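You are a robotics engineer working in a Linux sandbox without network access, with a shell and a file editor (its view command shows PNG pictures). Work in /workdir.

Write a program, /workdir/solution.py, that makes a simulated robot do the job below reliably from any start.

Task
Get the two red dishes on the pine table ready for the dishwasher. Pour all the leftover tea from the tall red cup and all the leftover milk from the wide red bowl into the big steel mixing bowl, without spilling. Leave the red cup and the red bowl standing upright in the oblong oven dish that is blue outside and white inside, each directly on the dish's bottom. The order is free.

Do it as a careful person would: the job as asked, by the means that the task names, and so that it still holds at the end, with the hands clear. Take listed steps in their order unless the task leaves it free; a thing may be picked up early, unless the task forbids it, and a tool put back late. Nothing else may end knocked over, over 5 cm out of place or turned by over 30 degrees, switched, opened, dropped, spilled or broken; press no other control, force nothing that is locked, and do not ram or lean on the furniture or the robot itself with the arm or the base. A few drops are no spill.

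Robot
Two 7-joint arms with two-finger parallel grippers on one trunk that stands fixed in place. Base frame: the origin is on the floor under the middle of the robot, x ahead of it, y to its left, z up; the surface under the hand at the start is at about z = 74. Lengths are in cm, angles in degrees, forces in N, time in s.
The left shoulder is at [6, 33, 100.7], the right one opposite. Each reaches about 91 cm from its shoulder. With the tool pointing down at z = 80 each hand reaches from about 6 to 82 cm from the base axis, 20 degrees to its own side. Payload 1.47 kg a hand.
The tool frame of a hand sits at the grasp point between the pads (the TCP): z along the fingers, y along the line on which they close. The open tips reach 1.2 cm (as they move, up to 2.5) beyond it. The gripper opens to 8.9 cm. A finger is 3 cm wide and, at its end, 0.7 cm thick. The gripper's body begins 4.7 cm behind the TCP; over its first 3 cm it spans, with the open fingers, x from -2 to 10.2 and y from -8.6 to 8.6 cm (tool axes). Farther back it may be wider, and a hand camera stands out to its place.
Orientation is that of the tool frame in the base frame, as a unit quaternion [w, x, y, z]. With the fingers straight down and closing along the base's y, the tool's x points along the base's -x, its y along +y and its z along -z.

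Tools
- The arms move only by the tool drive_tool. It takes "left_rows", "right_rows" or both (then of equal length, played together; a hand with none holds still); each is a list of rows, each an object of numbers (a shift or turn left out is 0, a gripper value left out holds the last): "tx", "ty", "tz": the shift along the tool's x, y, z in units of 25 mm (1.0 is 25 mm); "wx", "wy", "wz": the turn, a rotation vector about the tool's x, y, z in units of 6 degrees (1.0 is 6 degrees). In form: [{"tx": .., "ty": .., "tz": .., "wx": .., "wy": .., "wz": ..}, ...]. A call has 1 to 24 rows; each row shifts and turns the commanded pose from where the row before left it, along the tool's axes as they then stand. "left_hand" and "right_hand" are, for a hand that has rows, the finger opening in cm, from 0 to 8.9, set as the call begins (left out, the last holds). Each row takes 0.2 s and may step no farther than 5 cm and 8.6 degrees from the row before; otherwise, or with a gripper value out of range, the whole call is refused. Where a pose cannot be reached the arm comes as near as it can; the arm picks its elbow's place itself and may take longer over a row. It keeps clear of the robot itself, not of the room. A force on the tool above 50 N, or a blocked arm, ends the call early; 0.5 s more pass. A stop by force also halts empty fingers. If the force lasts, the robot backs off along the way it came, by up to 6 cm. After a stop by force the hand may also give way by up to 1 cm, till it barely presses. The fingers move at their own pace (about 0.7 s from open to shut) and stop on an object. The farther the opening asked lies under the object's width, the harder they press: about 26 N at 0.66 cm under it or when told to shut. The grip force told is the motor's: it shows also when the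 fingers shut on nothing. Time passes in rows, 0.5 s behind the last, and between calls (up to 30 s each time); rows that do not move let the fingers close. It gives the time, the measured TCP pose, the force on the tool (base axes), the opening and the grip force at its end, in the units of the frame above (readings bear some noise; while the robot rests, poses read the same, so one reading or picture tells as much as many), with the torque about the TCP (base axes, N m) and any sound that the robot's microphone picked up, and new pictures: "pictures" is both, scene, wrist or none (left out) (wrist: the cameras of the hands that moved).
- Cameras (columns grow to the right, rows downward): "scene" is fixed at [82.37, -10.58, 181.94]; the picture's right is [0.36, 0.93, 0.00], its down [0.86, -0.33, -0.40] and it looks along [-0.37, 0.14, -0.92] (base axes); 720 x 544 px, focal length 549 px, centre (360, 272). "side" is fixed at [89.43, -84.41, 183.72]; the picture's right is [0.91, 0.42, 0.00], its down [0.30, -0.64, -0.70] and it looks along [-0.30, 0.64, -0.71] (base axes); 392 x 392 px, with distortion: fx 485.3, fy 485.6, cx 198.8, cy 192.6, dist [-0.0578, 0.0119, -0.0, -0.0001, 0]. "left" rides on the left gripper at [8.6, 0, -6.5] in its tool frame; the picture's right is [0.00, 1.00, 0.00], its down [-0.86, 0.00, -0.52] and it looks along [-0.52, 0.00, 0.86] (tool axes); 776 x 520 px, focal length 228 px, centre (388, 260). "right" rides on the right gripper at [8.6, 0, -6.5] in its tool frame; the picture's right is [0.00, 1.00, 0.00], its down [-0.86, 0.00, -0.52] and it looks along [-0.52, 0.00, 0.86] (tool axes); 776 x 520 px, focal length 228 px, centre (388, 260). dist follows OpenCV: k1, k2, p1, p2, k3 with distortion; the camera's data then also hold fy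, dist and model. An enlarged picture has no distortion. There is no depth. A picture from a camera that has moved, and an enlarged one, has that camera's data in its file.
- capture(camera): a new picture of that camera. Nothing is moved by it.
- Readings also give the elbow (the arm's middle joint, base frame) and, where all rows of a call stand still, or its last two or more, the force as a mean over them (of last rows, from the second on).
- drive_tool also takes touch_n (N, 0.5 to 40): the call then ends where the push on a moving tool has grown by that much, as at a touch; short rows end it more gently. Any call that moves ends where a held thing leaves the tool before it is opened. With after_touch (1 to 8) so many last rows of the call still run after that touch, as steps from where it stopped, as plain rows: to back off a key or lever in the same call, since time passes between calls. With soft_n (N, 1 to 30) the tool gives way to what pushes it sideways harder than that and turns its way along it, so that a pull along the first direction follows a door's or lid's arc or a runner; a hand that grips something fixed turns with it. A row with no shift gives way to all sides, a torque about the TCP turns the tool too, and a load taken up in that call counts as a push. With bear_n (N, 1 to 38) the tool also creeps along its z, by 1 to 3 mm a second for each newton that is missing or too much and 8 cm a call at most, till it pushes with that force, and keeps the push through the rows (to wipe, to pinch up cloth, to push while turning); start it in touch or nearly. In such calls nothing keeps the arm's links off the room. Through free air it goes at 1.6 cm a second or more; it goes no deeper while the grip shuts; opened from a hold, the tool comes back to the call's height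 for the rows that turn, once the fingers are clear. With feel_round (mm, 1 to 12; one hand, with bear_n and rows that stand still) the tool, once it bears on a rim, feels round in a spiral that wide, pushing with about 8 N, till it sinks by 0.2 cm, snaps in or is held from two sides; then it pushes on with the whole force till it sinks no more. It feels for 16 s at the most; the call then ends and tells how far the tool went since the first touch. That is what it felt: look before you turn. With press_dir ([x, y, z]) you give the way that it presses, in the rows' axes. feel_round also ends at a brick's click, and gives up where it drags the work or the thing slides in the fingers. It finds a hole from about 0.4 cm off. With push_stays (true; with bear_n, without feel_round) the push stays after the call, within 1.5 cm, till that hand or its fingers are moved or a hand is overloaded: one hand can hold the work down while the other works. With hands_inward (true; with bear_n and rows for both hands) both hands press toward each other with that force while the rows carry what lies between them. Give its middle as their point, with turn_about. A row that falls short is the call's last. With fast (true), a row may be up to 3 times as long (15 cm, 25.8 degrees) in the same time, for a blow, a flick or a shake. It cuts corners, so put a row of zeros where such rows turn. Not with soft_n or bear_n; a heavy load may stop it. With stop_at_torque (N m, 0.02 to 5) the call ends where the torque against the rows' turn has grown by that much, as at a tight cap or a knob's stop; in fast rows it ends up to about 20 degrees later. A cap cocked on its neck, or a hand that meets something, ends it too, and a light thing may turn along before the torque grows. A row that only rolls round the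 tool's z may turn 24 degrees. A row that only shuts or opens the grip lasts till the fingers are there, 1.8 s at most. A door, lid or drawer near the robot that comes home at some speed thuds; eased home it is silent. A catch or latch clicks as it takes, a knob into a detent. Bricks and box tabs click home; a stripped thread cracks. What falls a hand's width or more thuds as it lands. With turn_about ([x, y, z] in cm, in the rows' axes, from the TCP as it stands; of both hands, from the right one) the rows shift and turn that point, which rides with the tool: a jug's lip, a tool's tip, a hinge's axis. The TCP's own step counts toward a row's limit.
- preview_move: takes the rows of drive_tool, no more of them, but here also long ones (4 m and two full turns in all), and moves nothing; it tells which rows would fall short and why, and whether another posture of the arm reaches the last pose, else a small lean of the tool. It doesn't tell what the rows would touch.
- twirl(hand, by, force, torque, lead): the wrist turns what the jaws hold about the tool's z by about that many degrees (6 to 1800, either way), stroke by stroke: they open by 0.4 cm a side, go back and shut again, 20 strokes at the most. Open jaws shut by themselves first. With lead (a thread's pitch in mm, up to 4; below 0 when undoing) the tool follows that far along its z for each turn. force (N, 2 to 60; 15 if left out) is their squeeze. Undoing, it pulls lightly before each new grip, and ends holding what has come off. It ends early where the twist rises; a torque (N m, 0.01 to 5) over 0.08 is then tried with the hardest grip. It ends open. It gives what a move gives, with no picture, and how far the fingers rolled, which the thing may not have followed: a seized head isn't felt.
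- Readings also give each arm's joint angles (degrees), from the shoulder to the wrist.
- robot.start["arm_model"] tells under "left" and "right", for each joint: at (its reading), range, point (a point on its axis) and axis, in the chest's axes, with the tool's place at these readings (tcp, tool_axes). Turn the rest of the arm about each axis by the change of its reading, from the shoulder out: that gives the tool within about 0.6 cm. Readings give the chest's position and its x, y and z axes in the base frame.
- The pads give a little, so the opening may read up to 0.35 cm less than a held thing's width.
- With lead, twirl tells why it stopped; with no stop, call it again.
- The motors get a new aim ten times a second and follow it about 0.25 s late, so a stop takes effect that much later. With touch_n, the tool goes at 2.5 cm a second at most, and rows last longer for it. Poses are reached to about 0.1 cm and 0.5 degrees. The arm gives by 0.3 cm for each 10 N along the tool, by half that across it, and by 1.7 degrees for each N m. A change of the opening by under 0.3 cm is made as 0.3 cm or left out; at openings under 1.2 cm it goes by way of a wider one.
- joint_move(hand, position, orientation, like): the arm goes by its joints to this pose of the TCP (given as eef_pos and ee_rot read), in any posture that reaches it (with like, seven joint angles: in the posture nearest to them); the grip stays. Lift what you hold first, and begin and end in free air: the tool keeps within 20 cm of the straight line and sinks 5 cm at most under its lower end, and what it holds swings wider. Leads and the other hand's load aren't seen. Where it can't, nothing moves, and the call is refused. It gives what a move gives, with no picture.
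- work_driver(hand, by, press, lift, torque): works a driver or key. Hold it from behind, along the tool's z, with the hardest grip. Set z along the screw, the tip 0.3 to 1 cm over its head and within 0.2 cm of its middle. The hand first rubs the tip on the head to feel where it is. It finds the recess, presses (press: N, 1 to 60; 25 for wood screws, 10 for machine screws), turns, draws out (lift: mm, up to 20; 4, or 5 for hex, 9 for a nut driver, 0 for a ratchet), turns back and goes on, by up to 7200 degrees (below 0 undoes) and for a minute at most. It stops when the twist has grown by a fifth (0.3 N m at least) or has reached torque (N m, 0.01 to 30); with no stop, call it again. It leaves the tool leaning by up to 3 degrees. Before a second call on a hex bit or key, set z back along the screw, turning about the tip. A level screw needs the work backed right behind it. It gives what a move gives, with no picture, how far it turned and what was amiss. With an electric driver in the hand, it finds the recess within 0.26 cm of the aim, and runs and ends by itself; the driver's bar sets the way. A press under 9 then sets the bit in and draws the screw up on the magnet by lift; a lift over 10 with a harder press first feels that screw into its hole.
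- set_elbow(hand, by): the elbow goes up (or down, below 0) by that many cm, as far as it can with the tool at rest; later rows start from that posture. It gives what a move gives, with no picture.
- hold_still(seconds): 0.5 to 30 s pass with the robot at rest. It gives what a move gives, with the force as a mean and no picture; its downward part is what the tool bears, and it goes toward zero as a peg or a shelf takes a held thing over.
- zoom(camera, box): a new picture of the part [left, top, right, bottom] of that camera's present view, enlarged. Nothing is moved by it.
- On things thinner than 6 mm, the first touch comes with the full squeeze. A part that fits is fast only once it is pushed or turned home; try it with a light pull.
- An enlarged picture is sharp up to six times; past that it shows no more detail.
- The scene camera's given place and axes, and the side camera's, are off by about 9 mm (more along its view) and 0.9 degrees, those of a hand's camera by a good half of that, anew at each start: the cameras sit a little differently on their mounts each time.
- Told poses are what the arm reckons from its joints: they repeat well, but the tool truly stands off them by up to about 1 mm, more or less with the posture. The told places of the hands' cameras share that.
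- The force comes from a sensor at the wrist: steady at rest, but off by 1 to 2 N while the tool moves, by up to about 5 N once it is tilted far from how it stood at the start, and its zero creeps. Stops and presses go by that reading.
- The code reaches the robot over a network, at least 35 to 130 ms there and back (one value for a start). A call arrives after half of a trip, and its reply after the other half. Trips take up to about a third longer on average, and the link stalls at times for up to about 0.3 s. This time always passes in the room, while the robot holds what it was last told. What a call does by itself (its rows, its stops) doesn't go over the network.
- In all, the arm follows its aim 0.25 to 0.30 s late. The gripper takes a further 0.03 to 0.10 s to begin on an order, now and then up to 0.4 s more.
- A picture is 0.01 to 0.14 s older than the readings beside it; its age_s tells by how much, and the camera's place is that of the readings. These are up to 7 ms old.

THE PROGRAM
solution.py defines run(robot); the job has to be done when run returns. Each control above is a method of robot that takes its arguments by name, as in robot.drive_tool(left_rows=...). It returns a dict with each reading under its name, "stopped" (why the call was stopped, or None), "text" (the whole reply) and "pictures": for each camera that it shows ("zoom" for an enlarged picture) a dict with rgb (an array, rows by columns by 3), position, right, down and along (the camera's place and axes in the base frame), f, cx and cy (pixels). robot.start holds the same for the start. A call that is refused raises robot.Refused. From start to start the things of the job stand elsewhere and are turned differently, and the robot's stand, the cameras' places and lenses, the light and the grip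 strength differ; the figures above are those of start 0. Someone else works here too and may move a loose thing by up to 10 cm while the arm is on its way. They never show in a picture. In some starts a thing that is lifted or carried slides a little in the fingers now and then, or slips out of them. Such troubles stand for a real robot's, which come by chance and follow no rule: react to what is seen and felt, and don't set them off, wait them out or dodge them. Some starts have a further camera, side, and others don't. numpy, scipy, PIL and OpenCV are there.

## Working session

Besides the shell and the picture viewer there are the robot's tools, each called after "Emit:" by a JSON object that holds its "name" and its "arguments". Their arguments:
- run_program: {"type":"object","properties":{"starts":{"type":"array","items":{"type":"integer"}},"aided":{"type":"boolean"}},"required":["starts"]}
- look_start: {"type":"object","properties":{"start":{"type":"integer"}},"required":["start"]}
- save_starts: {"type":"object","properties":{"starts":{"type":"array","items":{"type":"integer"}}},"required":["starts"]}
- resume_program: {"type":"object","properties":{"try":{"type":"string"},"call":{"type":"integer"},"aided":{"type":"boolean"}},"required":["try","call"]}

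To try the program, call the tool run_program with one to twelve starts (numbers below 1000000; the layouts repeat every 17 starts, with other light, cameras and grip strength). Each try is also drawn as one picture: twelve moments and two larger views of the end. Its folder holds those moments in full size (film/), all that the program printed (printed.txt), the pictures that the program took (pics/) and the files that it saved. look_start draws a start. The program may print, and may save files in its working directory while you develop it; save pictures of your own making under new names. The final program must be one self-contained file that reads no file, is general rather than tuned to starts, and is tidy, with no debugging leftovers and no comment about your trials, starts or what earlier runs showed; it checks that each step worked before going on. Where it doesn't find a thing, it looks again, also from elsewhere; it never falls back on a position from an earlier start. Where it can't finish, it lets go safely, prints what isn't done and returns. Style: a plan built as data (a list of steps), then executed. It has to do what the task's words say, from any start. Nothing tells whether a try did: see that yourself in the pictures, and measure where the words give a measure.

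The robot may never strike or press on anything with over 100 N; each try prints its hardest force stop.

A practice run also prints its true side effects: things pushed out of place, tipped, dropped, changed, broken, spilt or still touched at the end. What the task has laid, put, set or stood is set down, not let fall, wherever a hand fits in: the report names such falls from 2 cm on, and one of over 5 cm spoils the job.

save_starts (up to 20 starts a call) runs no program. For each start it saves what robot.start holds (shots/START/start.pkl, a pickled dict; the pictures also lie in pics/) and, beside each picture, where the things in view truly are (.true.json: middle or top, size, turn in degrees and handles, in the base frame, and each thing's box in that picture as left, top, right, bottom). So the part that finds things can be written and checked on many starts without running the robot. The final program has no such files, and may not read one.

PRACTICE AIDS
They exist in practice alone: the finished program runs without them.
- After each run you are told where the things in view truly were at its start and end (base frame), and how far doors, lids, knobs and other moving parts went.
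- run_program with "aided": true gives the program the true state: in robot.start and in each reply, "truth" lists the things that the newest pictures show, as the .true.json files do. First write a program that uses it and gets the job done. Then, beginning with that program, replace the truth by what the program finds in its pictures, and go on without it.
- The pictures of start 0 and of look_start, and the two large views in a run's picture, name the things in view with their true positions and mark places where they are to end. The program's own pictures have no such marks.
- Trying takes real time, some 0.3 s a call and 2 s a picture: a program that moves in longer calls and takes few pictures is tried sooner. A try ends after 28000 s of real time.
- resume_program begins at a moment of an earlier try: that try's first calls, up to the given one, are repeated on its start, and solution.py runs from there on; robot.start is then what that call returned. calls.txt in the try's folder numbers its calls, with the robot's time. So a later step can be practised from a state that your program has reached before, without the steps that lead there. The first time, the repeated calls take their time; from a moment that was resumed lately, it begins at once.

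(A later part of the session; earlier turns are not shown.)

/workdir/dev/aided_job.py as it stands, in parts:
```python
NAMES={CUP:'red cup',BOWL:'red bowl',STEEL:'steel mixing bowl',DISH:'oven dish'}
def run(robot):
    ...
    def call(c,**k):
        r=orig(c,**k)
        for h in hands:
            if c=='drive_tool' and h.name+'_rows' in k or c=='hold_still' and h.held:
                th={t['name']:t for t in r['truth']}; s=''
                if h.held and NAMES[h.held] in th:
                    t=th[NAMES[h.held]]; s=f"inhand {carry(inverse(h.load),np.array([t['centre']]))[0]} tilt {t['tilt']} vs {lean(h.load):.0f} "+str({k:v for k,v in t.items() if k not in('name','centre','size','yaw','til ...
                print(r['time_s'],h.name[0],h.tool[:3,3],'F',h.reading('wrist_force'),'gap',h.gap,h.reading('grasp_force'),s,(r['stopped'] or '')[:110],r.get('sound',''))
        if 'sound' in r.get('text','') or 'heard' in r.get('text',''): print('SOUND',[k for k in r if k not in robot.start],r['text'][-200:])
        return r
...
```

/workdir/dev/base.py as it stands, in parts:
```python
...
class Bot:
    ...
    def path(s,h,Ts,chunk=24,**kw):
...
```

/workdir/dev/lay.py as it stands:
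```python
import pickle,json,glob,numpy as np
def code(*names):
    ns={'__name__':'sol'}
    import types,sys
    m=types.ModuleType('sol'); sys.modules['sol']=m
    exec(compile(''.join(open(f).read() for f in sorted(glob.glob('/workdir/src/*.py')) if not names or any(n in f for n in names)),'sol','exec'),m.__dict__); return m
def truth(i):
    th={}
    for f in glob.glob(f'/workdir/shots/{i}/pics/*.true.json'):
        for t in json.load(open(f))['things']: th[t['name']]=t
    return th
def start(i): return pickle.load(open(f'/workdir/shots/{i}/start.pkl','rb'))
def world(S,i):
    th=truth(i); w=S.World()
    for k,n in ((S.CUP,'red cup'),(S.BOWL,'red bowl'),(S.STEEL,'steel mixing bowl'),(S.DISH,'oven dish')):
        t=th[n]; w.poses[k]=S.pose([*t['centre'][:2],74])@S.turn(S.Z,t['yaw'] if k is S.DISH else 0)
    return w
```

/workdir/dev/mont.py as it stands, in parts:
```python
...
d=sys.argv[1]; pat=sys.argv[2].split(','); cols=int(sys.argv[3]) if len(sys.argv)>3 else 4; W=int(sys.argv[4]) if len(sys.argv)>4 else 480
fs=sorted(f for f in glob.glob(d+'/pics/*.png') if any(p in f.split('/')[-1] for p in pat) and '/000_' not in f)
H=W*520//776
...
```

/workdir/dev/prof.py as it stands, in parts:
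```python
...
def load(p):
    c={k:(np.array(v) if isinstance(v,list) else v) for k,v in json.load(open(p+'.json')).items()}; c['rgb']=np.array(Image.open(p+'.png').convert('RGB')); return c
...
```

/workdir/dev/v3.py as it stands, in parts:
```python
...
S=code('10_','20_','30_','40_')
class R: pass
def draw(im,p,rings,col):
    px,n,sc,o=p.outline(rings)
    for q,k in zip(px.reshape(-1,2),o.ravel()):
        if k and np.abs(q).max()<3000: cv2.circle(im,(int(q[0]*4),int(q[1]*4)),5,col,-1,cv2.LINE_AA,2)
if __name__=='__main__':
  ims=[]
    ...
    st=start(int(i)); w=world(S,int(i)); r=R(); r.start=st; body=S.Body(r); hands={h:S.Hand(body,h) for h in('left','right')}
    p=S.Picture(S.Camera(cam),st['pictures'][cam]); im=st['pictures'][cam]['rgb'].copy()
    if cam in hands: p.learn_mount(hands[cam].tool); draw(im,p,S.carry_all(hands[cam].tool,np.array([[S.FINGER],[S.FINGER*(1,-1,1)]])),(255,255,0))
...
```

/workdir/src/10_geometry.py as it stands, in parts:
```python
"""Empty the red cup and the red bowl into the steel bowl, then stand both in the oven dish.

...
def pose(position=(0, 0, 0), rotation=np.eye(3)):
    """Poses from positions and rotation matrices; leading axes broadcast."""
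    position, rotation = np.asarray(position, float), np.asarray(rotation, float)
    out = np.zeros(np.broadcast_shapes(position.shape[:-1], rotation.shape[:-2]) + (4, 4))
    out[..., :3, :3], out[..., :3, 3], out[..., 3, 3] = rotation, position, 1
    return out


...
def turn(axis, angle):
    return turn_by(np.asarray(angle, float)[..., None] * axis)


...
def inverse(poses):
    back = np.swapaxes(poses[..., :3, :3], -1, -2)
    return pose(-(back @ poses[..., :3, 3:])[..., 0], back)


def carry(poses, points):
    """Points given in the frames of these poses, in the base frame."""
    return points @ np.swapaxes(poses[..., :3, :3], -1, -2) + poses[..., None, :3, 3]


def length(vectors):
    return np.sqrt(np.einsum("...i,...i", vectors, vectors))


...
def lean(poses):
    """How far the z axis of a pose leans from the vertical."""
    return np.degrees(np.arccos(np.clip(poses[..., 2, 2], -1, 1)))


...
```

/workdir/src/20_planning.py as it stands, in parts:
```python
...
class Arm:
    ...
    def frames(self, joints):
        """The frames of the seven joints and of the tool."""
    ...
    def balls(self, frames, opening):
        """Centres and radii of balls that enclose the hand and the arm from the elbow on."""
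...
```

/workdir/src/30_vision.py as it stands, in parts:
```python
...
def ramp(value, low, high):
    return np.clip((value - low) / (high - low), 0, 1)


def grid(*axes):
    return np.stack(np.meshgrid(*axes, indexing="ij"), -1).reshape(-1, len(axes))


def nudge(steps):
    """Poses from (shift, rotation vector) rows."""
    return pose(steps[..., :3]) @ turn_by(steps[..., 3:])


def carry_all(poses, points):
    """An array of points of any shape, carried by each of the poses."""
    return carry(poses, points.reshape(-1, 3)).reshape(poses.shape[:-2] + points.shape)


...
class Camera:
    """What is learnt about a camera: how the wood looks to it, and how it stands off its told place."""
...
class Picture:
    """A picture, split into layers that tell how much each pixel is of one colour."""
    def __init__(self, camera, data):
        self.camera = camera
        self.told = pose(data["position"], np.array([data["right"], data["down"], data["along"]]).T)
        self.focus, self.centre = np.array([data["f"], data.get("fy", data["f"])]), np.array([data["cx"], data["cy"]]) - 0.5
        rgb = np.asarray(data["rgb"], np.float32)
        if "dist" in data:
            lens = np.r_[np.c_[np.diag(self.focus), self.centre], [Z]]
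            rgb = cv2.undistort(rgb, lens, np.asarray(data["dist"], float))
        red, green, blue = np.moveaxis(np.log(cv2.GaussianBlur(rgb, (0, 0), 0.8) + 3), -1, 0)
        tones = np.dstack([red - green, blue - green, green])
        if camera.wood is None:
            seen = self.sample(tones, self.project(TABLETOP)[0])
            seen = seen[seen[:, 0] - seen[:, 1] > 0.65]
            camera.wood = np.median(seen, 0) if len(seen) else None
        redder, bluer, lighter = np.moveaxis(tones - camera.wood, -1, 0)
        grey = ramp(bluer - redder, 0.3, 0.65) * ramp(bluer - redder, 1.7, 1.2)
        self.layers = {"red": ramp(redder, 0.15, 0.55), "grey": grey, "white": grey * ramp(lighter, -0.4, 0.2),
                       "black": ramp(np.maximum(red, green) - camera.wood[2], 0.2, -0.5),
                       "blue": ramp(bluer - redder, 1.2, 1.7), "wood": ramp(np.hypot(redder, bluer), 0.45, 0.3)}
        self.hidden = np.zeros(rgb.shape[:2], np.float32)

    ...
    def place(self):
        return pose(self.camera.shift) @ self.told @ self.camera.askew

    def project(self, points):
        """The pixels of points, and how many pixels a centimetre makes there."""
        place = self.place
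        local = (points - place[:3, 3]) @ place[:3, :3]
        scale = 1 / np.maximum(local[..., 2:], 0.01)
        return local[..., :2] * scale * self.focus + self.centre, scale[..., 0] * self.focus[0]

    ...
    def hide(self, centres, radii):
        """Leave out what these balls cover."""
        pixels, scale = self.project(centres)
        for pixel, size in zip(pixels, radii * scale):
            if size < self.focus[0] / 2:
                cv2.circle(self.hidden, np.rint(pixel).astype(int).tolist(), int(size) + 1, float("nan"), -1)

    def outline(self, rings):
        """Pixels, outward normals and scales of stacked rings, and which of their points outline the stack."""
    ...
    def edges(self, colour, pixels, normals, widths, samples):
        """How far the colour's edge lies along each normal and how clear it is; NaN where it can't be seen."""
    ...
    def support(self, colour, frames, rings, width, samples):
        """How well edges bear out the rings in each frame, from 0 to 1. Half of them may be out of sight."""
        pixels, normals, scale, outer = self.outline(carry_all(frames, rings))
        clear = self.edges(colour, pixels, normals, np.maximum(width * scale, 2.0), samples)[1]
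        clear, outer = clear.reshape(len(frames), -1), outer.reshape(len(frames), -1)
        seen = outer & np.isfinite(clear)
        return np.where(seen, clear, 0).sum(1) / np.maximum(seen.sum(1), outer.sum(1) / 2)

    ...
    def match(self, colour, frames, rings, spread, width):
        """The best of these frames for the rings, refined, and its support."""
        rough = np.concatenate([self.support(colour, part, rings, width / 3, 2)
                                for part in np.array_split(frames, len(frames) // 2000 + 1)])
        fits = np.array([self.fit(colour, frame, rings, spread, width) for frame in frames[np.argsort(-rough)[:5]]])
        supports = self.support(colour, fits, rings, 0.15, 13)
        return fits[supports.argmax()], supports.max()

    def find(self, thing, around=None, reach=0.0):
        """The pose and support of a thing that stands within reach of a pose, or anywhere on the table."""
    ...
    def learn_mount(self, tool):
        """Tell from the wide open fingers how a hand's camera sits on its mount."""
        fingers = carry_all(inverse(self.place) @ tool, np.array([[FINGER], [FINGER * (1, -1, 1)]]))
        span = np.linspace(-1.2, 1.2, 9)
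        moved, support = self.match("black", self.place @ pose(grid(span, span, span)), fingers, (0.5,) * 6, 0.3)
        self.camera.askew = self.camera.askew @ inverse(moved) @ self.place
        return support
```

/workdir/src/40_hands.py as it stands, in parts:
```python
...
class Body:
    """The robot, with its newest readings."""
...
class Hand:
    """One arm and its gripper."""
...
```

View /workdir/pics/v.png

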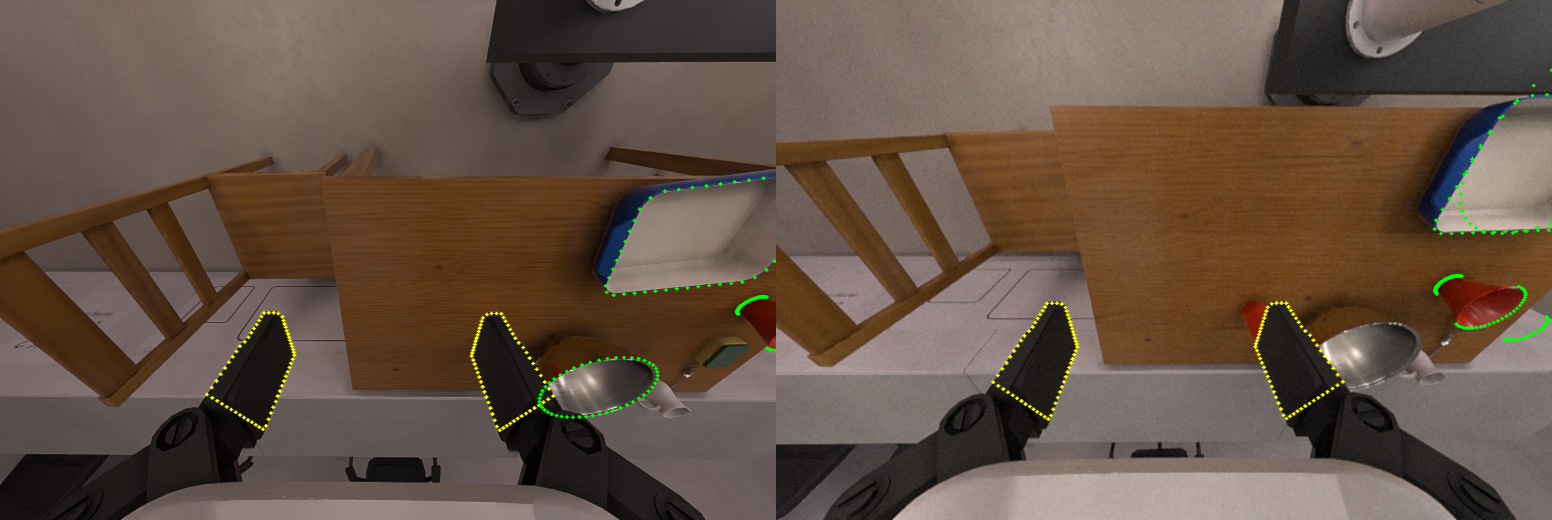

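```bash
cd /workdir && python - <<'EOF'
s=open('src/30_vision.py').read()
s=s.replace('''        """How well edges bear out the rings in each frame, from 0 to 1. Half of them may be out of sight."""
        pixels, normals, scale, outer = self.outline(carry_all(frames, rings))
        clear = self.edges(colour, pixels, normals, np.maximum(width * scale, 2.0), samples)[1]
        clear, outer = clear.reshape(len(frames), -1), outer.reshape(len(frames), -1)
''','''        """How well edges bear out the top ring in each frame, from 0 to 1. Half of it may be out of sight."""
        pixels, normals, scale, outer = self.outline(carry_all(frames, rings))
        clear = self.edges(colour, pixels, normals, np.maximum(width * scale, 2.0), samples)[1]
        clear, outer = (values[..., -1, :].reshape(len(frames), -1) for values in (clear, outer))
''')
s+='''
    def find_held(self, vessel, tool, hold):
        """The hold in which a vessel now sits between the fingers, and its support."""
        span = np.arange(-4, 4.1, 0.5)
        slides = nudge(grid(span, [0], span, [0], np.arange(-30, 31, 10), [0]))
        rings = carry_all(inverse(hold), vessel.outline)
        moved, support = self.match(vessel.colour, tool @ slides, rings, (1, 0.2, 1, 3, 8, 3), 0.4)
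        return hold @ inverse(moved) @ tool, support
'''
open('src/30_vision.py','w').write(s)
EOF
cat > dev/v4.py <<'EOF'
import sys,time,os; sys.path.insert(0,'dev')
from v3 import *
from prof import load
N={S.CUP:'red cup',S.BOWL:'red bowl',S.STEEL:'steel mixing bowl',S.DISH:'oven dish'}
def pictures(run):
    meta,st=pickle.load(open(run+'/meta.pkl','rb')); r=R(); r.start=st; body=S.Body(r); hands={h:S.Hand(body,h) for h in('left','right')}
    i=int(run.split('start')[1]); s0=start(i); cams={c:S.Camera(c) for c in s0['pictures']}
    for c in cams:
        p=S.Picture(cams[c],s0['pictures'][c])
        if c in hands: p.learn_mount(hands[c].tool)
    fs=sorted(f for f in glob.glob(run+'/pics/*.png') if '/000_' not in f)
    for m,f in zip(meta,fs):
        d=load(f[:-4]) if os.path.exists(f[:-4]+'.json') else {**s0['pictures'][m['cam']],'rgb':np.array(Image.open(f).convert('RGB'))}
        p=S.Picture(cams[m['cam']],d)
        for h in hands.values():
            if h.name!=m['cam']: p.hide(*h.arm.balls(h.arm.frames(m['hands'][h.name][4]),m['hands'][h.name][3]))
        yield m,f,d,p
if __name__=='__main__':
  for run in sys.argv[1:]:
    out={}
    for m,f,d,p in pictures(run):
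        th={t['name']:t for t in m['truth']}; held=[v[1] for v in m['hands'].values()]
        if m['cam'] in m['hands'] and m['hands'][m['cam']][1]:
            tool,name,hold,gap,_=m['hands'][m['cam']]; v=S.CUP if 'cup' in name else S.BOWL
            H,s=p.find_held(v,tool,hold); P=tool@S.inverse(H); e=tool[:3,:3].T@(S.carry(P,np.array([[0,0,v.height/2]]))[0]-th[name]['centre'])
            out.setdefault('held '+name,[]).append(f"{f[-13:-10]}:{s:.2f} {e[0]:.1f},{e[1]:.1f},{e[2]:.1f} {S.lean(P):.0f}v{th[name]['tilt']}")
            continue
        for k,n in N.items():
            if n in th and k.name not in held and (m['cam']=='scene')==(k in (S.DISH,S.STEEL)):
                t=th[n]; T=S.pose([*t['centre'][:2],t['foot_top_z'][0]])@S.turn(S.Z,t['yaw'] if k is S.DISH else 0)
                if S.length(T[:3,3]-p.place[:3,3])>36 and m['cam']!='scene': continue
                P,s=p.find(k,S.pose([.7,-.6,0])@T,4); e=(P-T)[:2,3]
                out.setdefault(m['cam'][0]+' '+n,[]).append(f"{f[-13:-10]}:{s:.2f} {e[0]:.1f},{e[1]:.1f}")
    print(run)
    for k,v in out.items(): print('   ',k,' | '.join(v))
EOF
export OMP_NUM_THREADS=1; (python dev/v4.py runs/005_start{1,2,3,4} > /tmp/a & python dev/v4.py runs/005_start{5,6,7,8} > /tmp/b; wait); cat /tmp/a /tmp/b
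```

```text
runs/005_start1
    s steel mixing bowl 004:0.84 -0.2,0.4 | 021:0.67 -0.1,0.4 | 039:0.83 -0.2,0.4 | 064:0.76 -0.1,0.4 | 079:0.57 -0.5,0.4
    s oven dish 004:0.74 0.1,0.9 | 021:0.73 0.0,0.5 | 039:0.72 0.0,1.0 | 064:0.70 0.0,1.0 | 079:0.59 0.1,0.8
    r red bowl 008:0.71 -0.2,-0.1 | 010:0.79 -0.4,-0.1 | 013:0.60 -0.5,-0.1 | 046:0.87 -0.2,0.1
    held red bowl 018:0.69 0.2,-0.3,-0.1 3v3 | 026:0.41 0.0,-0.3,-0.3 63v61 | 030:0.58 0.0,-0.2,-0.2 103v102 | 035:0.59 0.1,-0.3,-0.4 2v3 | 040:0.65 0.2,-0.2,-0.0 2v3
    r red cup 052:0.90 -0.1,0.0 | 055:0.84 -0.1,-0.1
    held red cup 060:0.85 0.0,0.1,-0.5 3v2 | 068:0.84 -0.1,0.0,-0.4 65v64 | 072:0.96 2.2,0.2,2.5 101v114 | 076:0.83 0.1,-0.1,0.4 7v2 | 080:0.71 0.0,0.0,-0.3 0v2
runs/005_start2
    s steel mixing bowl 004:0.60 0.6,0.3 | 021:0.50 0.6,0.4 | 039:0.59 0.6,0.2 | 063:0.55 0.8,0.5 | 078:0.61 0.6,0.3 | 088:0.61 0.6,0.2
    s oven dish 004:0.87 0.2,0.2 | 021:0.89 0.2,0.2 | 039:0.50 0.1,0.1 | 063:0.74 0.1,0.2 | 078:0.62 0.1,0.1 | 088:0.67 0.1,0.2
    r red bowl 008:0.89 0.1,-0.2 | 010:0.76 0.2,-0.3 | 013:0.45 0.2,-0.3 | 046:0.94 0.2,-0.1
    r red cup 010:0.00 -3.3,-4.6 | 013:0.00 -3.3,-4.6 | 052:0.87 -0.0,-0.0 | 055:0.77 0.0,-0.1
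    held red bowl 018:0.49 -1.8,0.3,-0.5 6v3 | 026:0.48 -1.0,0.3,-0.5 57v61 | 030:0.52 -1.0,0.3,-0.5 99v102 | 035:0.50 -2.8,0.3,-0.1 13v6 | 040:0.45 -2.7,0.2,0.2 12v6
    held red cup 060:0.91 0.1,0.2,-0.1 1v0 | 067:0.93 0.1,0.0,-0.1 63v63 | 071:0.94 2.9,-0.1,3.0 100v115 | 075:0.93 2.9,-0.1,2.9 44v0 | 079:0.82 -1.1,-0.0,2.2 24v0
runs/005_start3
    s steel mixing bowl 004:0.97 0.0,1.0 | 021:0.83 0.0,1.0 | 039:0.96 0.0,1.0 | 063:0.93 0.0,1.0
    s oven dish 004:0.82 0.0,1.2 | 021:0.81 -0.0,1.2 | 039:0.88 -0.0,1.2 | 063:0.74 -0.1,1.2
    r red bowl 008:0.74 -0.3,0.1 | 010:0.75 -0.3,0.1 | 013:0.71 -0.3,0.1 | 046:0.83 -0.1,0.0
    held red bowl 018:0.54 -1.4,-0.3,-0.3 6v1 | 026:0.37 -2.3,-0.1,-0.2 57v62 | 030:0.54 0.1,-0.1,-0.2 104v104 | 035:0.63 0.1,-0.3,-0.1 1v1 | 040:0.66 5.5,-0.3,-3.3 15v2
    r red cup 052:0.89 -0.1,0.1 | 055:0.84 -0.1,0.1
    held red cup 060:0.89 -0.0,0.1,-0.0 0v0 | 067:0.94 -0.1,-0.0,-0.3 63v62 | 071:0.92 -0.1,-0.0,-0.1 115v115 | 075:0.91 -0.1,0.1,-0.2 0v0
runs/005_start4
    s steel mixing bowl 004:0.95 -1.8,0.8 | 021:0.78 -1.9,0.8 | 039:0.95 -1.8,0.8 | 063:0.94 -1.9,0.8 | 078:0.95 -1.8,0.8 | 087:0.95 -1.8,0.8
    s oven dish 004:0.87 -1.6,1.3 | 021:0.86 -1.5,1.1 | 039:0.76 -1.6,1.4 | 063:0.78 -1.7,1.3 | 078:0.73 -1.6,1.1 | 087:0.72 -1.7,1.4
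    r red bowl 008:0.77 -0.2,0.3 | 010:0.74 -0.2,0.3 | 013:0.53 -0.4,0.5 | 046:0.81 -0.1,0.2
    held red bowl 018:0.53 5.1,-0.3,-3.2 15v1 | 026:0.45 0.3,-0.1,0.0 63v62 | 030:0.64 0.1,-0.1,-0.0 105v104 | 035:0.64 0.3,-0.3,0.0 2v2 | 040:0.65 0.2,-0.2,-0.0 1v2
    r red cup 052:0.83 -0.1,0.2 | 055:0.79 -0.2,0.1
    held red cup 060:0.90 2.9,-0.1,3.0 43v0 | 067:0.88 0.1,-0.2,0.0 63v62 | 071:0.94 2.7,-0.0,3.0 98v114 | 075:0.93 0.1,-0.1,-0.0 1v1 | 079:0.90 0.0,-0.0,0.0 2v1
runs/005_start5
    s steel mixing bowl 004:0.52 1.3,1.4 | 021:0.58 1.7,1.6 | 039:0.52 1.2,1.3 | 063:0.60 1.9,1.5 | 078:0.51 2.2,0.9 | 088:0.52 1.3,1.4
    s oven dish 004:0.87 1.4,1.8 | 021:0.88 1.4,1.8 | 039:0.35 1.3,1.9 | 063:0.77 1.3,1.9 | 078:0.67 1.3,1.8 | 088:0.73 1.3,1.9
    r red bowl 008:0.91 0.4,-0.3 | 010:0.74 0.4,-0.4 | 013:0.56 0.2,-0.4 | 046:0.93 0.5,0.0
    held red bowl 018:0.47 -1.6,0.2,-0.3 6v3 | 026:0.48 6.3,0.3,-2.4 43v62 | 030:0.50 -1.8,0.3,-0.5 99v103 | 035:0.51 -2.6,0.3,-0.3 7v3 | 040:0.47 -2.7,0.3,-0.2 6v4
    r red cup 052:0.77 0.2,0.2 | 055:0.71 -0.1,-0.1
    held red cup 060:0.93 0.1,0.1,-0.1 0v0 | 067:0.80 0.1,0.1,-0.5 64v63 | 071:0.92 0.2,0.0,-0.1 114v114 | 075:0.94 0.2,0.1,-0.0 1v1 | 079:0.90 0.1,-0.0,-0.2 3v2
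runs/005_start6
    s steel mixing bowl 004:0.95 -0.1,-0.8 | 021:0.79 -0.2,-0.8 | 039:0.95 -0.1,-0.8 | 063:0.87 -0.2,-0.8 | 078:0.94 -0.1,-0.8 | 087:0.94 -0.1,-0.8
    s oven dish 004:0.62 0.0,-0.1 | 021:0.63 0.1,-0.1 | 039:0.65 0.0,-0.7 | 063:0.57 0.0,-0.1 | 078:0.47 0.0,-0.8 | 087:0.48 -0.0,-0.1
    r red bowl 008:0.95 0.0,-0.4 | 010:0.69 0.1,-0.4 | 013:0.55 0.2,-0.4 | 046:0.94 0.1,-0.2
    held red bowl 018:0.64 0.1,0.2,-0.0 1v1 | 026:0.50 0.2,0.1,-0.1 63v63 | 030:0.56 0.2,0.0,-0.2 106v105 | 035:0.55 -1.9,0.2,-0.1 5v2 | 040:0.48 -2.5,0.2,-0.1 6v2
    r red cup 052:0.81 0.0,-0.3 | 055:0.76 -0.0,-0.1
    held red cup 060:0.87 -0.0,0.1,0.0 2v0 | 067:0.91 0.1,0.1,-0.3 64v63 | 071:0.97 0.1,0.1,-0.2 116v115 | 075:0.91 -0.1,0.1,-0.2 1v0 | 079:0.91 0.0,0.0,-0.4 1v1
runs/005_start7
    s steel mixing bowl 004:0.57 -0.7,-0.7 | 021:0.59 0.1,-0.7 | 039:0.56 -0.7,-0.7 | 064:0.72 0.0,-0.6 | 079:0.56 -0.7,-0.7 | 088:0.57 -0.7,-0.7
    s oven dish 004:0.88 -1.2,-0.6 | 021:0.88 -1.2,-0.6 | 039:0.72 -1.2,-0.6 | 064:0.79 -1.2,-0.6 | 079:0.72 -1.2,-0.6 | 088:0.71 -1.3,-0.6
    r red bowl 008:0.90 -0.0,0.0 | 010:0.78 -0.0,-0.1 | 013:0.47 -0.4,0.2 | 046:0.92 -0.1,0.1 | 055:0.52 0.1,-0.6
    r red cup 010:0.00 -3.3,-4.6 | 013:0.00 -3.3,-4.6 | 046:0.26 -0.2,0.2 | 052:0.90 -0.1,-0.2 | 055:0.86 -0.1,-0.1 | 086:0.90 0.1,-0.2
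    held red bowl 018:0.38 5.9,0.3,-1.7 28v3 | 026:0.44 5.9,0.3,-1.7 40v62 | 030:0.47 -2.1,0.2,-0.6 100v104 | 035:0.50 -2.2,0.3,-0.4 5v3 | 040:0.42 -1.4,0.2,-0.4 4v3
    held red cup 060:0.74 0.7,-0.0,1.4 21v0 | 068:0.91 -0.1,-0.1,-0.2 63v62 | 072:0.92 -0.0,-0.0,-0.0 115v115 | 076:0.92 0.0,-0.1,-0.1 2v0 | 080:0.92 0.0,-0.1,-0.2 1v0
runs/005_start8
    s steel mixing bowl 004:0.71 0.9,-0.1 | 022:0.58 1.0,-0.1 | 040:0.70 0.9,-0.1 | 065:0.66 1.0,-0.1 | 080:0.70 0.9,-0.1 | 090:0.71 0.9,-0.1
    s oven dish 004:0.63 0.6,-1.0 | 022:0.64 0.6,-0.9 | 040:0.61 -2.4,-5.7 | 065:0.59 0.6,-0.8 | 080:0.47 0.5,-0.8 | 090:0.55 0.5,-0.8
    r red bowl 008:0.87 0.1,-0.2 | 010:0.66 0.2,-0.2 | 013:0.47 0.3,-0.4 | 047:0.94 0.1,-0.0
    held red bowl 018:0.46 -1.0,0.1,-0.1 3v2 | 027:0.48 0.3,0.0,0.1 63v62 | 031:0.53 -1.1,0.2,-0.2 100v104 | 036:0.51 0.2,0.0,-0.1 1v2 | 041:0.58 0.1,0.0,0.0 2v2
    r red cup 053:0.78 0.1,-0.1 | 056:0.78 0.1,-0.0
    held red cup 061:0.90 -0.0,0.0,-0.2 1v0 | 069:0.92 0.1,-0.0,-0.1 64v63 | 073:0.95 0.1,-0.1,-0.0 116v116 | 077:0.91 0.1,0.0,-0.1 1v0 | 081:0.90 0.0,0.0,-0.2 1v1
```

```bash
cd /workdir && cat > dev/v5.py <<'EOF'
import sys; sys.path.insert(0,'dev')
from v4 import *
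ims=[]
for a in sys.argv[1:]:
    run,n=a.split(':')
    for m,f,d,p in pictures('runs/005_start'+run):
        if f[-13:-10]==n:
            tool,name,hold,gap,_=m['hands'][m['cam']]; v=S.CUP if 'cup' in name else S.BOWL
            H,s=p.find_held(v,tool,hold); im=d['rgb'].copy(); L=(np.dstack([p.layers['red']]*3)*160).astype(np.uint8)
            for a in (im,L):
                draw(a,p,S.carry_all(tool@S.inverse(H),v.outline),(0,255,0)); draw(a,p,S.carry_all(tool@S.inverse(hold),v.outline),(0,200,255))
            x=slice(150,450) if hold[0,1]*0+ (p.project(( tool@S.inverse(hold))[:3,3]+[0,0,0]+ (tool@S.inverse(hold))[:3,2]*8)[0][0]<388) else slice(330,630)
            ims.append(np.vstack([cv2.resize(a[150:470,x],None,fx=1.5,fy=1.5) for a in (im,L)])); break
Image.fromarray(np.hstack(ims)).save('pics/v.png')
EOF
python dev/v5.py 2:018 5:035 7:018 1:018
```

```text
(no output)
```

View /workdir/pics/v.png

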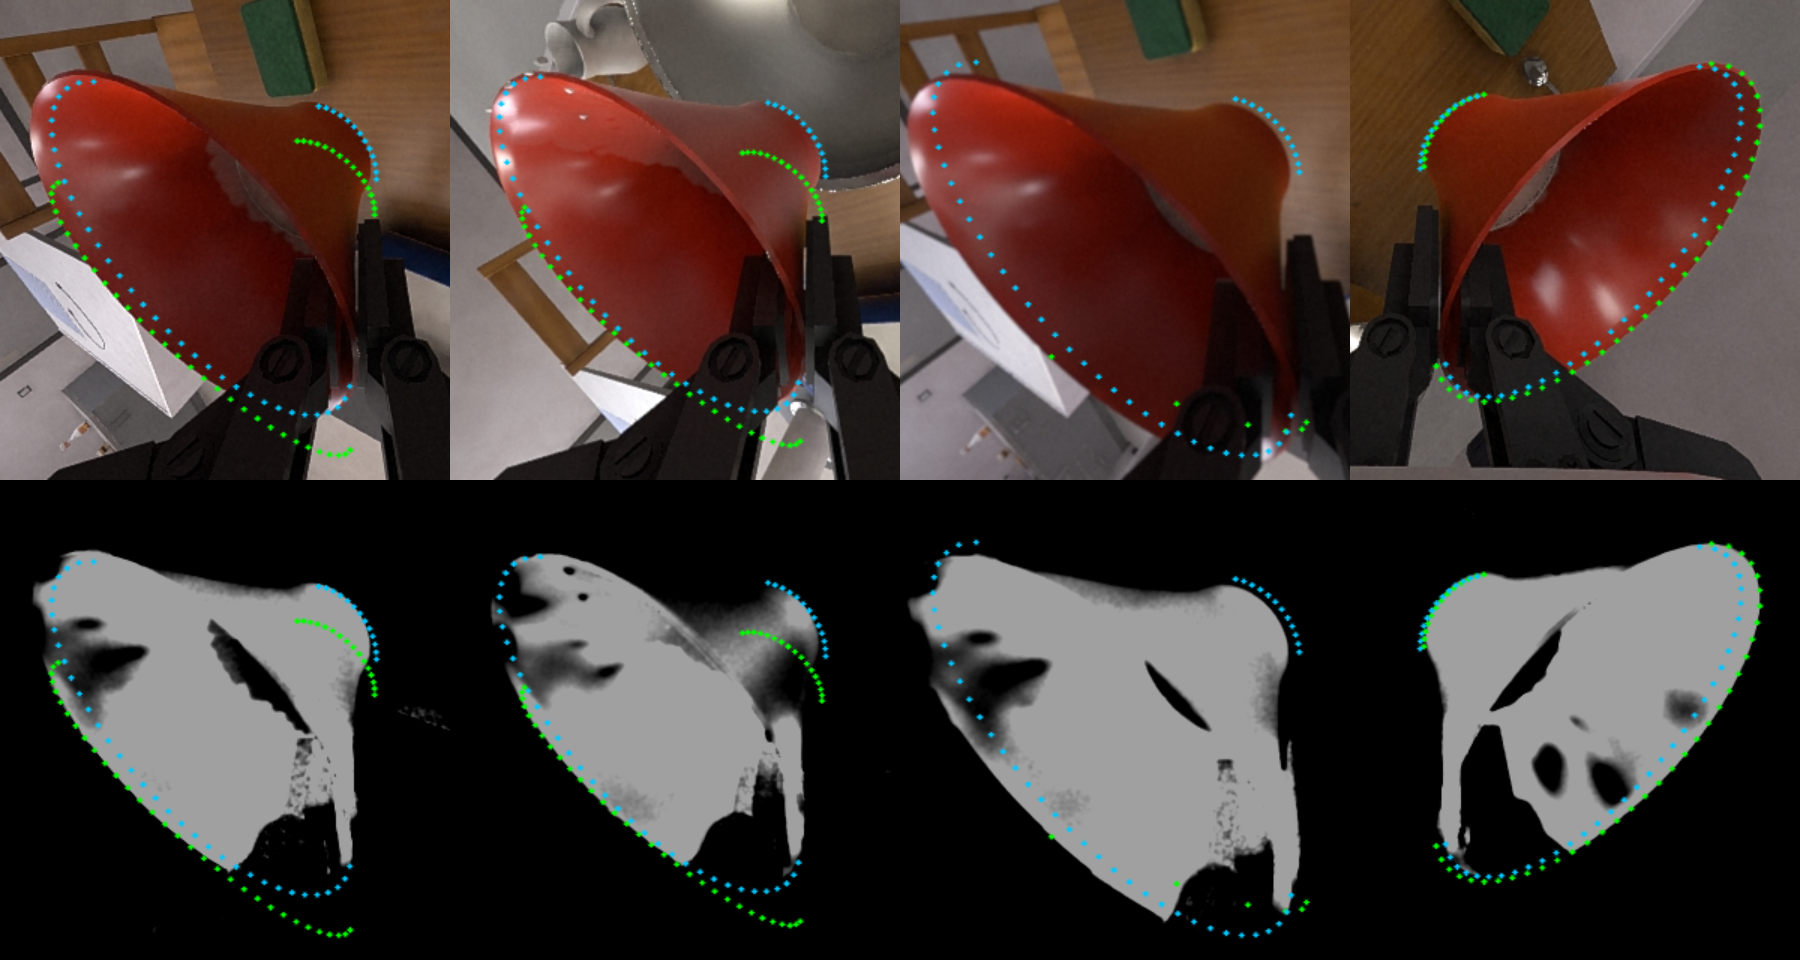

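```bash
cd /workdir && python - <<'EOF'
s=open('src/30_vision.py').read()
s=s.replace('"red": ramp(redder, 0.15, 0.55)','"red": ramp(redder + 0.58 * bluer, 0.1, 0.45)')
old=s[s.index("        span = np.arange(-4, 4.1, 0.5)"):s.index("        return hold @ inverse(moved) @ tool")]
new='''        upward = hold[2, :3] * (1, 0, 1)
        slides = pose(np.outer(np.arange(-4, 4.1, 0.4), upward / length(upward)))
        rings = carry_all(inverse(hold), vessel.outline)
        moved, support = self.match(vessel.colour, tool @ slides, rings, (0.4, 0.2, 0.4, 2, 3, 2), 0.8)
'''
s=s.replace(old,new)
open('src/30_vision.py','w').write(s)
EOF
export OMP_NUM_THREADS=1; (python dev/v4.py runs/005_start{1,2,3,4} > /tmp/a & python dev/v4.py runs/005_start{5,6,7,8} > /tmp/b; wait); cat /tmp/a /tmp/b | grep -v ' s '
```

```text
runs/005_start1
    r red bowl 008:0.78 -0.3,-0.0 | 010:0.78 -0.3,-0.0 | 013:0.78 -0.4,-0.1 | 046:0.78 -0.2,-0.0
    held red bowl 018:0.77 0.2,-0.1,-0.0 3v3 | 026:0.43 0.2,-0.2,-0.3 64v61 | 030:0.66 0.1,-0.2,-0.2 104v102 | 035:0.68 0.2,-0.2,-0.2 3v3 | 040:0.76 0.2,-0.1,0.0 2v3
    r red cup 052:0.88 -0.1,0.2 | 055:0.76 -0.0,-0.1
    held red cup 060:0.84 0.2,0.1,-0.2 1v2 | 068:0.78 0.1,0.2,-0.4 64v64 | 072:0.94 0.1,0.0,-0.3 114v114 | 076:0.86 0.1,-0.1,-0.4 1v2 | 080:0.66 0.1,0.0,-0.2 1v2
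runs/005_start2
    r red bowl 008:0.84 0.1,-0.2 | 010:0.79 0.2,-0.2 | 013:0.61 -0.1,0.0 | 046:0.73 0.3,-0.1
    r red cup 010:0.00 -3.3,-4.6 | 013:0.00 -3.3,-4.6 | 052:0.66 0.2,0.1 | 055:0.63 0.2,-0.1
    held red bowl 018:0.64 0.3,0.2,-0.1 3v3 | 026:0.58 0.3,0.1,-0.3 61v61 | 030:0.69 0.2,0.2,-0.3 102v102 | 035:0.57 0.2,0.2,-0.2 5v6 | 040:0.69 0.2,0.2,-0.2 5v6
    held red cup 060:0.92 0.1,0.2,-0.2 0v0 | 067:0.94 0.2,0.0,-0.1 63v63 | 071:0.95 0.1,0.0,-0.0 116v115 | 075:0.93 0.1,0.1,-0.1 1v0 | 079:0.85 0.1,0.1,-0.3 1v0
runs/005_start3
    r red bowl 008:0.72 -0.4,0.1 | 010:0.61 0.1,-0.1 | 013:0.78 -0.3,0.1 | 046:0.80 -0.2,0.1
    held red bowl 018:0.71 0.1,-0.2,-0.0 1v1 | 026:0.58 0.3,-0.1,-0.2 62v62 | 030:0.74 0.1,-0.0,-0.2 104v104 | 035:0.76 0.1,-0.1,0.0 2v1 | 040:0.67 0.1,-0.3,-0.1 2v2
    r red cup 052:0.93 -0.1,0.0 | 055:0.86 -0.1,0.1
    held red cup 060:0.94 0.0,0.1,-0.1 0v0 | 067:0.96 -0.0,-0.0,-0.3 63v62 | 071:0.94 0.0,-0.0,-0.2 115v115 | 075:0.94 -0.1,0.0,-0.2 0v0
runs/005_start4
    r red bowl 008:0.76 -0.2,0.4 | 010:0.78 -0.2,0.4 | 013:0.73 -0.3,0.4 | 046:0.92 -0.2,0.3
    held red bowl 018:0.66 0.3,-0.3,-0.1 1v1 | 026:0.59 0.2,-0.2,-0.1 63v62 | 030:0.76 0.1,-0.1,-0.1 105v104 | 035:0.76 0.3,-0.2,0.0 1v2 | 040:0.74 0.2,-0.2,-0.0 2v2
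    r red cup 052:0.89 0.0,0.3 | 055:0.73 -0.1,0.1
    held red cup 060:0.94 0.1,-0.1,-0.0 1v0 | 067:0.87 0.1,-0.1,-0.1 62v62 | 071:0.95 0.0,-0.1,-0.0 115v114 | 075:0.93 0.2,-0.1,-0.1 1v1 | 079:0.95 0.1,-0.1,-0.1 1v1
runs/005_start5
    r red bowl 008:0.85 0.4,-0.3 | 010:0.77 0.3,-0.3 | 013:0.68 0.3,-0.3 | 046:0.77 0.5,0.0
    held red bowl 018:0.69 0.3,0.1,-0.1 3v3 | 026:0.59 0.4,0.1,-0.2 62v62 | 030:0.67 0.3,0.2,-0.3 103v103 | 035:0.57 0.4,0.3,-0.4 2v3 | 040:0.66 0.3,0.2,-0.2 3v4
    r red cup 052:0.80 0.4,0.2 | 055:0.61 -0.0,-0.2
    held red cup 060:0.95 0.1,0.1,-0.2 1v0 | 067:0.96 0.2,0.1,-0.1 63v63 | 071:0.96 0.2,0.0,-0.2 114v114 | 075:0.96 0.2,0.1,-0.1 1v1 | 079:0.98 0.1,-0.0,-0.3 2v2
runs/005_start6
    r red bowl 008:0.89 0.0,-0.4 | 010:0.81 0.2,-0.3 | 013:0.74 0.1,-0.3 | 046:0.76 0.2,-0.2
    held red bowl 018:0.77 0.1,0.2,-0.1 1v1 | 026:0.61 0.2,0.2,-0.3 63v63 | 030:0.72 0.1,0.1,-0.3 105v105 | 035:0.62 0.2,0.3,-0.2 1v2 | 040:0.69 -0.0,0.3,-0.2 1v2
    r red cup 052:0.91 0.1,-0.2 | 055:0.70 0.0,-0.2
    held red cup 060:0.91 0.0,0.1,-0.3 1v0 | 067:0.93 0.1,0.1,-0.3 63v63 | 071:0.96 0.2,0.1,-0.2 115v115 | 075:0.94 -0.0,0.1,-0.3 1v0 | 079:0.95 0.1,0.0,-0.3 1v1
runs/005_start7
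    r red bowl 008:0.77 -0.1,-0.1 | 010:0.72 -0.0,0.2 | 013:0.51 -0.3,0.6 | 046:0.66 0.0,0.1 | 055:0.78 0.0,-0.3
    r red cup 010:0.00 -3.3,-4.6 | 013:0.00 -3.3,-4.6 | 046:0.27 -0.2,0.1 | 052:0.88 -0.1,-0.0 | 055:0.84 -0.1,-0.0 | 086:0.79 -0.1,-0.0
    held red bowl 018:0.64 0.0,0.0,-0.2 2v3 | 026:0.54 0.2,0.1,-0.3 62v62 | 030:0.63 0.1,0.1,-0.4 104v104 | 035:0.64 0.1,0.2,-0.3 3v3 | 040:0.59 0.2,-0.0,-0.2 2v3
    held red cup 060:0.84 -0.0,-0.1,-0.1 1v0 | 068:0.95 -0.0,-0.1,-0.2 62v62 | 072:0.96 -0.0,-0.1,-0.2 115v115 | 076:0.96 0.0,-0.1,-0.2 0v0 | 080:0.97 0.1,-0.1,-0.1 0v0
runs/005_start8
    r red bowl 008:0.84 0.1,-0.2 | 010:0.72 0.1,-0.2 | 013:0.68 0.2,-0.2 | 047:0.73 0.3,-0.0
    held red bowl 018:0.66 0.1,-0.0,0.0 2v2 | 027:0.53 0.3,0.1,-0.2 62v62 | 031:0.64 0.2,0.2,-0.2 104v104 | 036:0.67 0.2,0.1,-0.2 2v2 | 041:0.74 0.2,0.1,-0.1 1v2
    r red cup 053:0.71 -0.1,0.3 | 056:0.65 -0.0,-0.1
    held red cup 061:0.92 0.0,0.0,-0.3 1v0 | 069:0.93 0.2,0.0,-0.1 63v63 | 073:0.95 0.2,-0.0,-0.1 116v116 | 077:0.92 0.2,0.0,-0.1 1v0 | 081:0.95 0.1,0.0,-0.2 0v1
```

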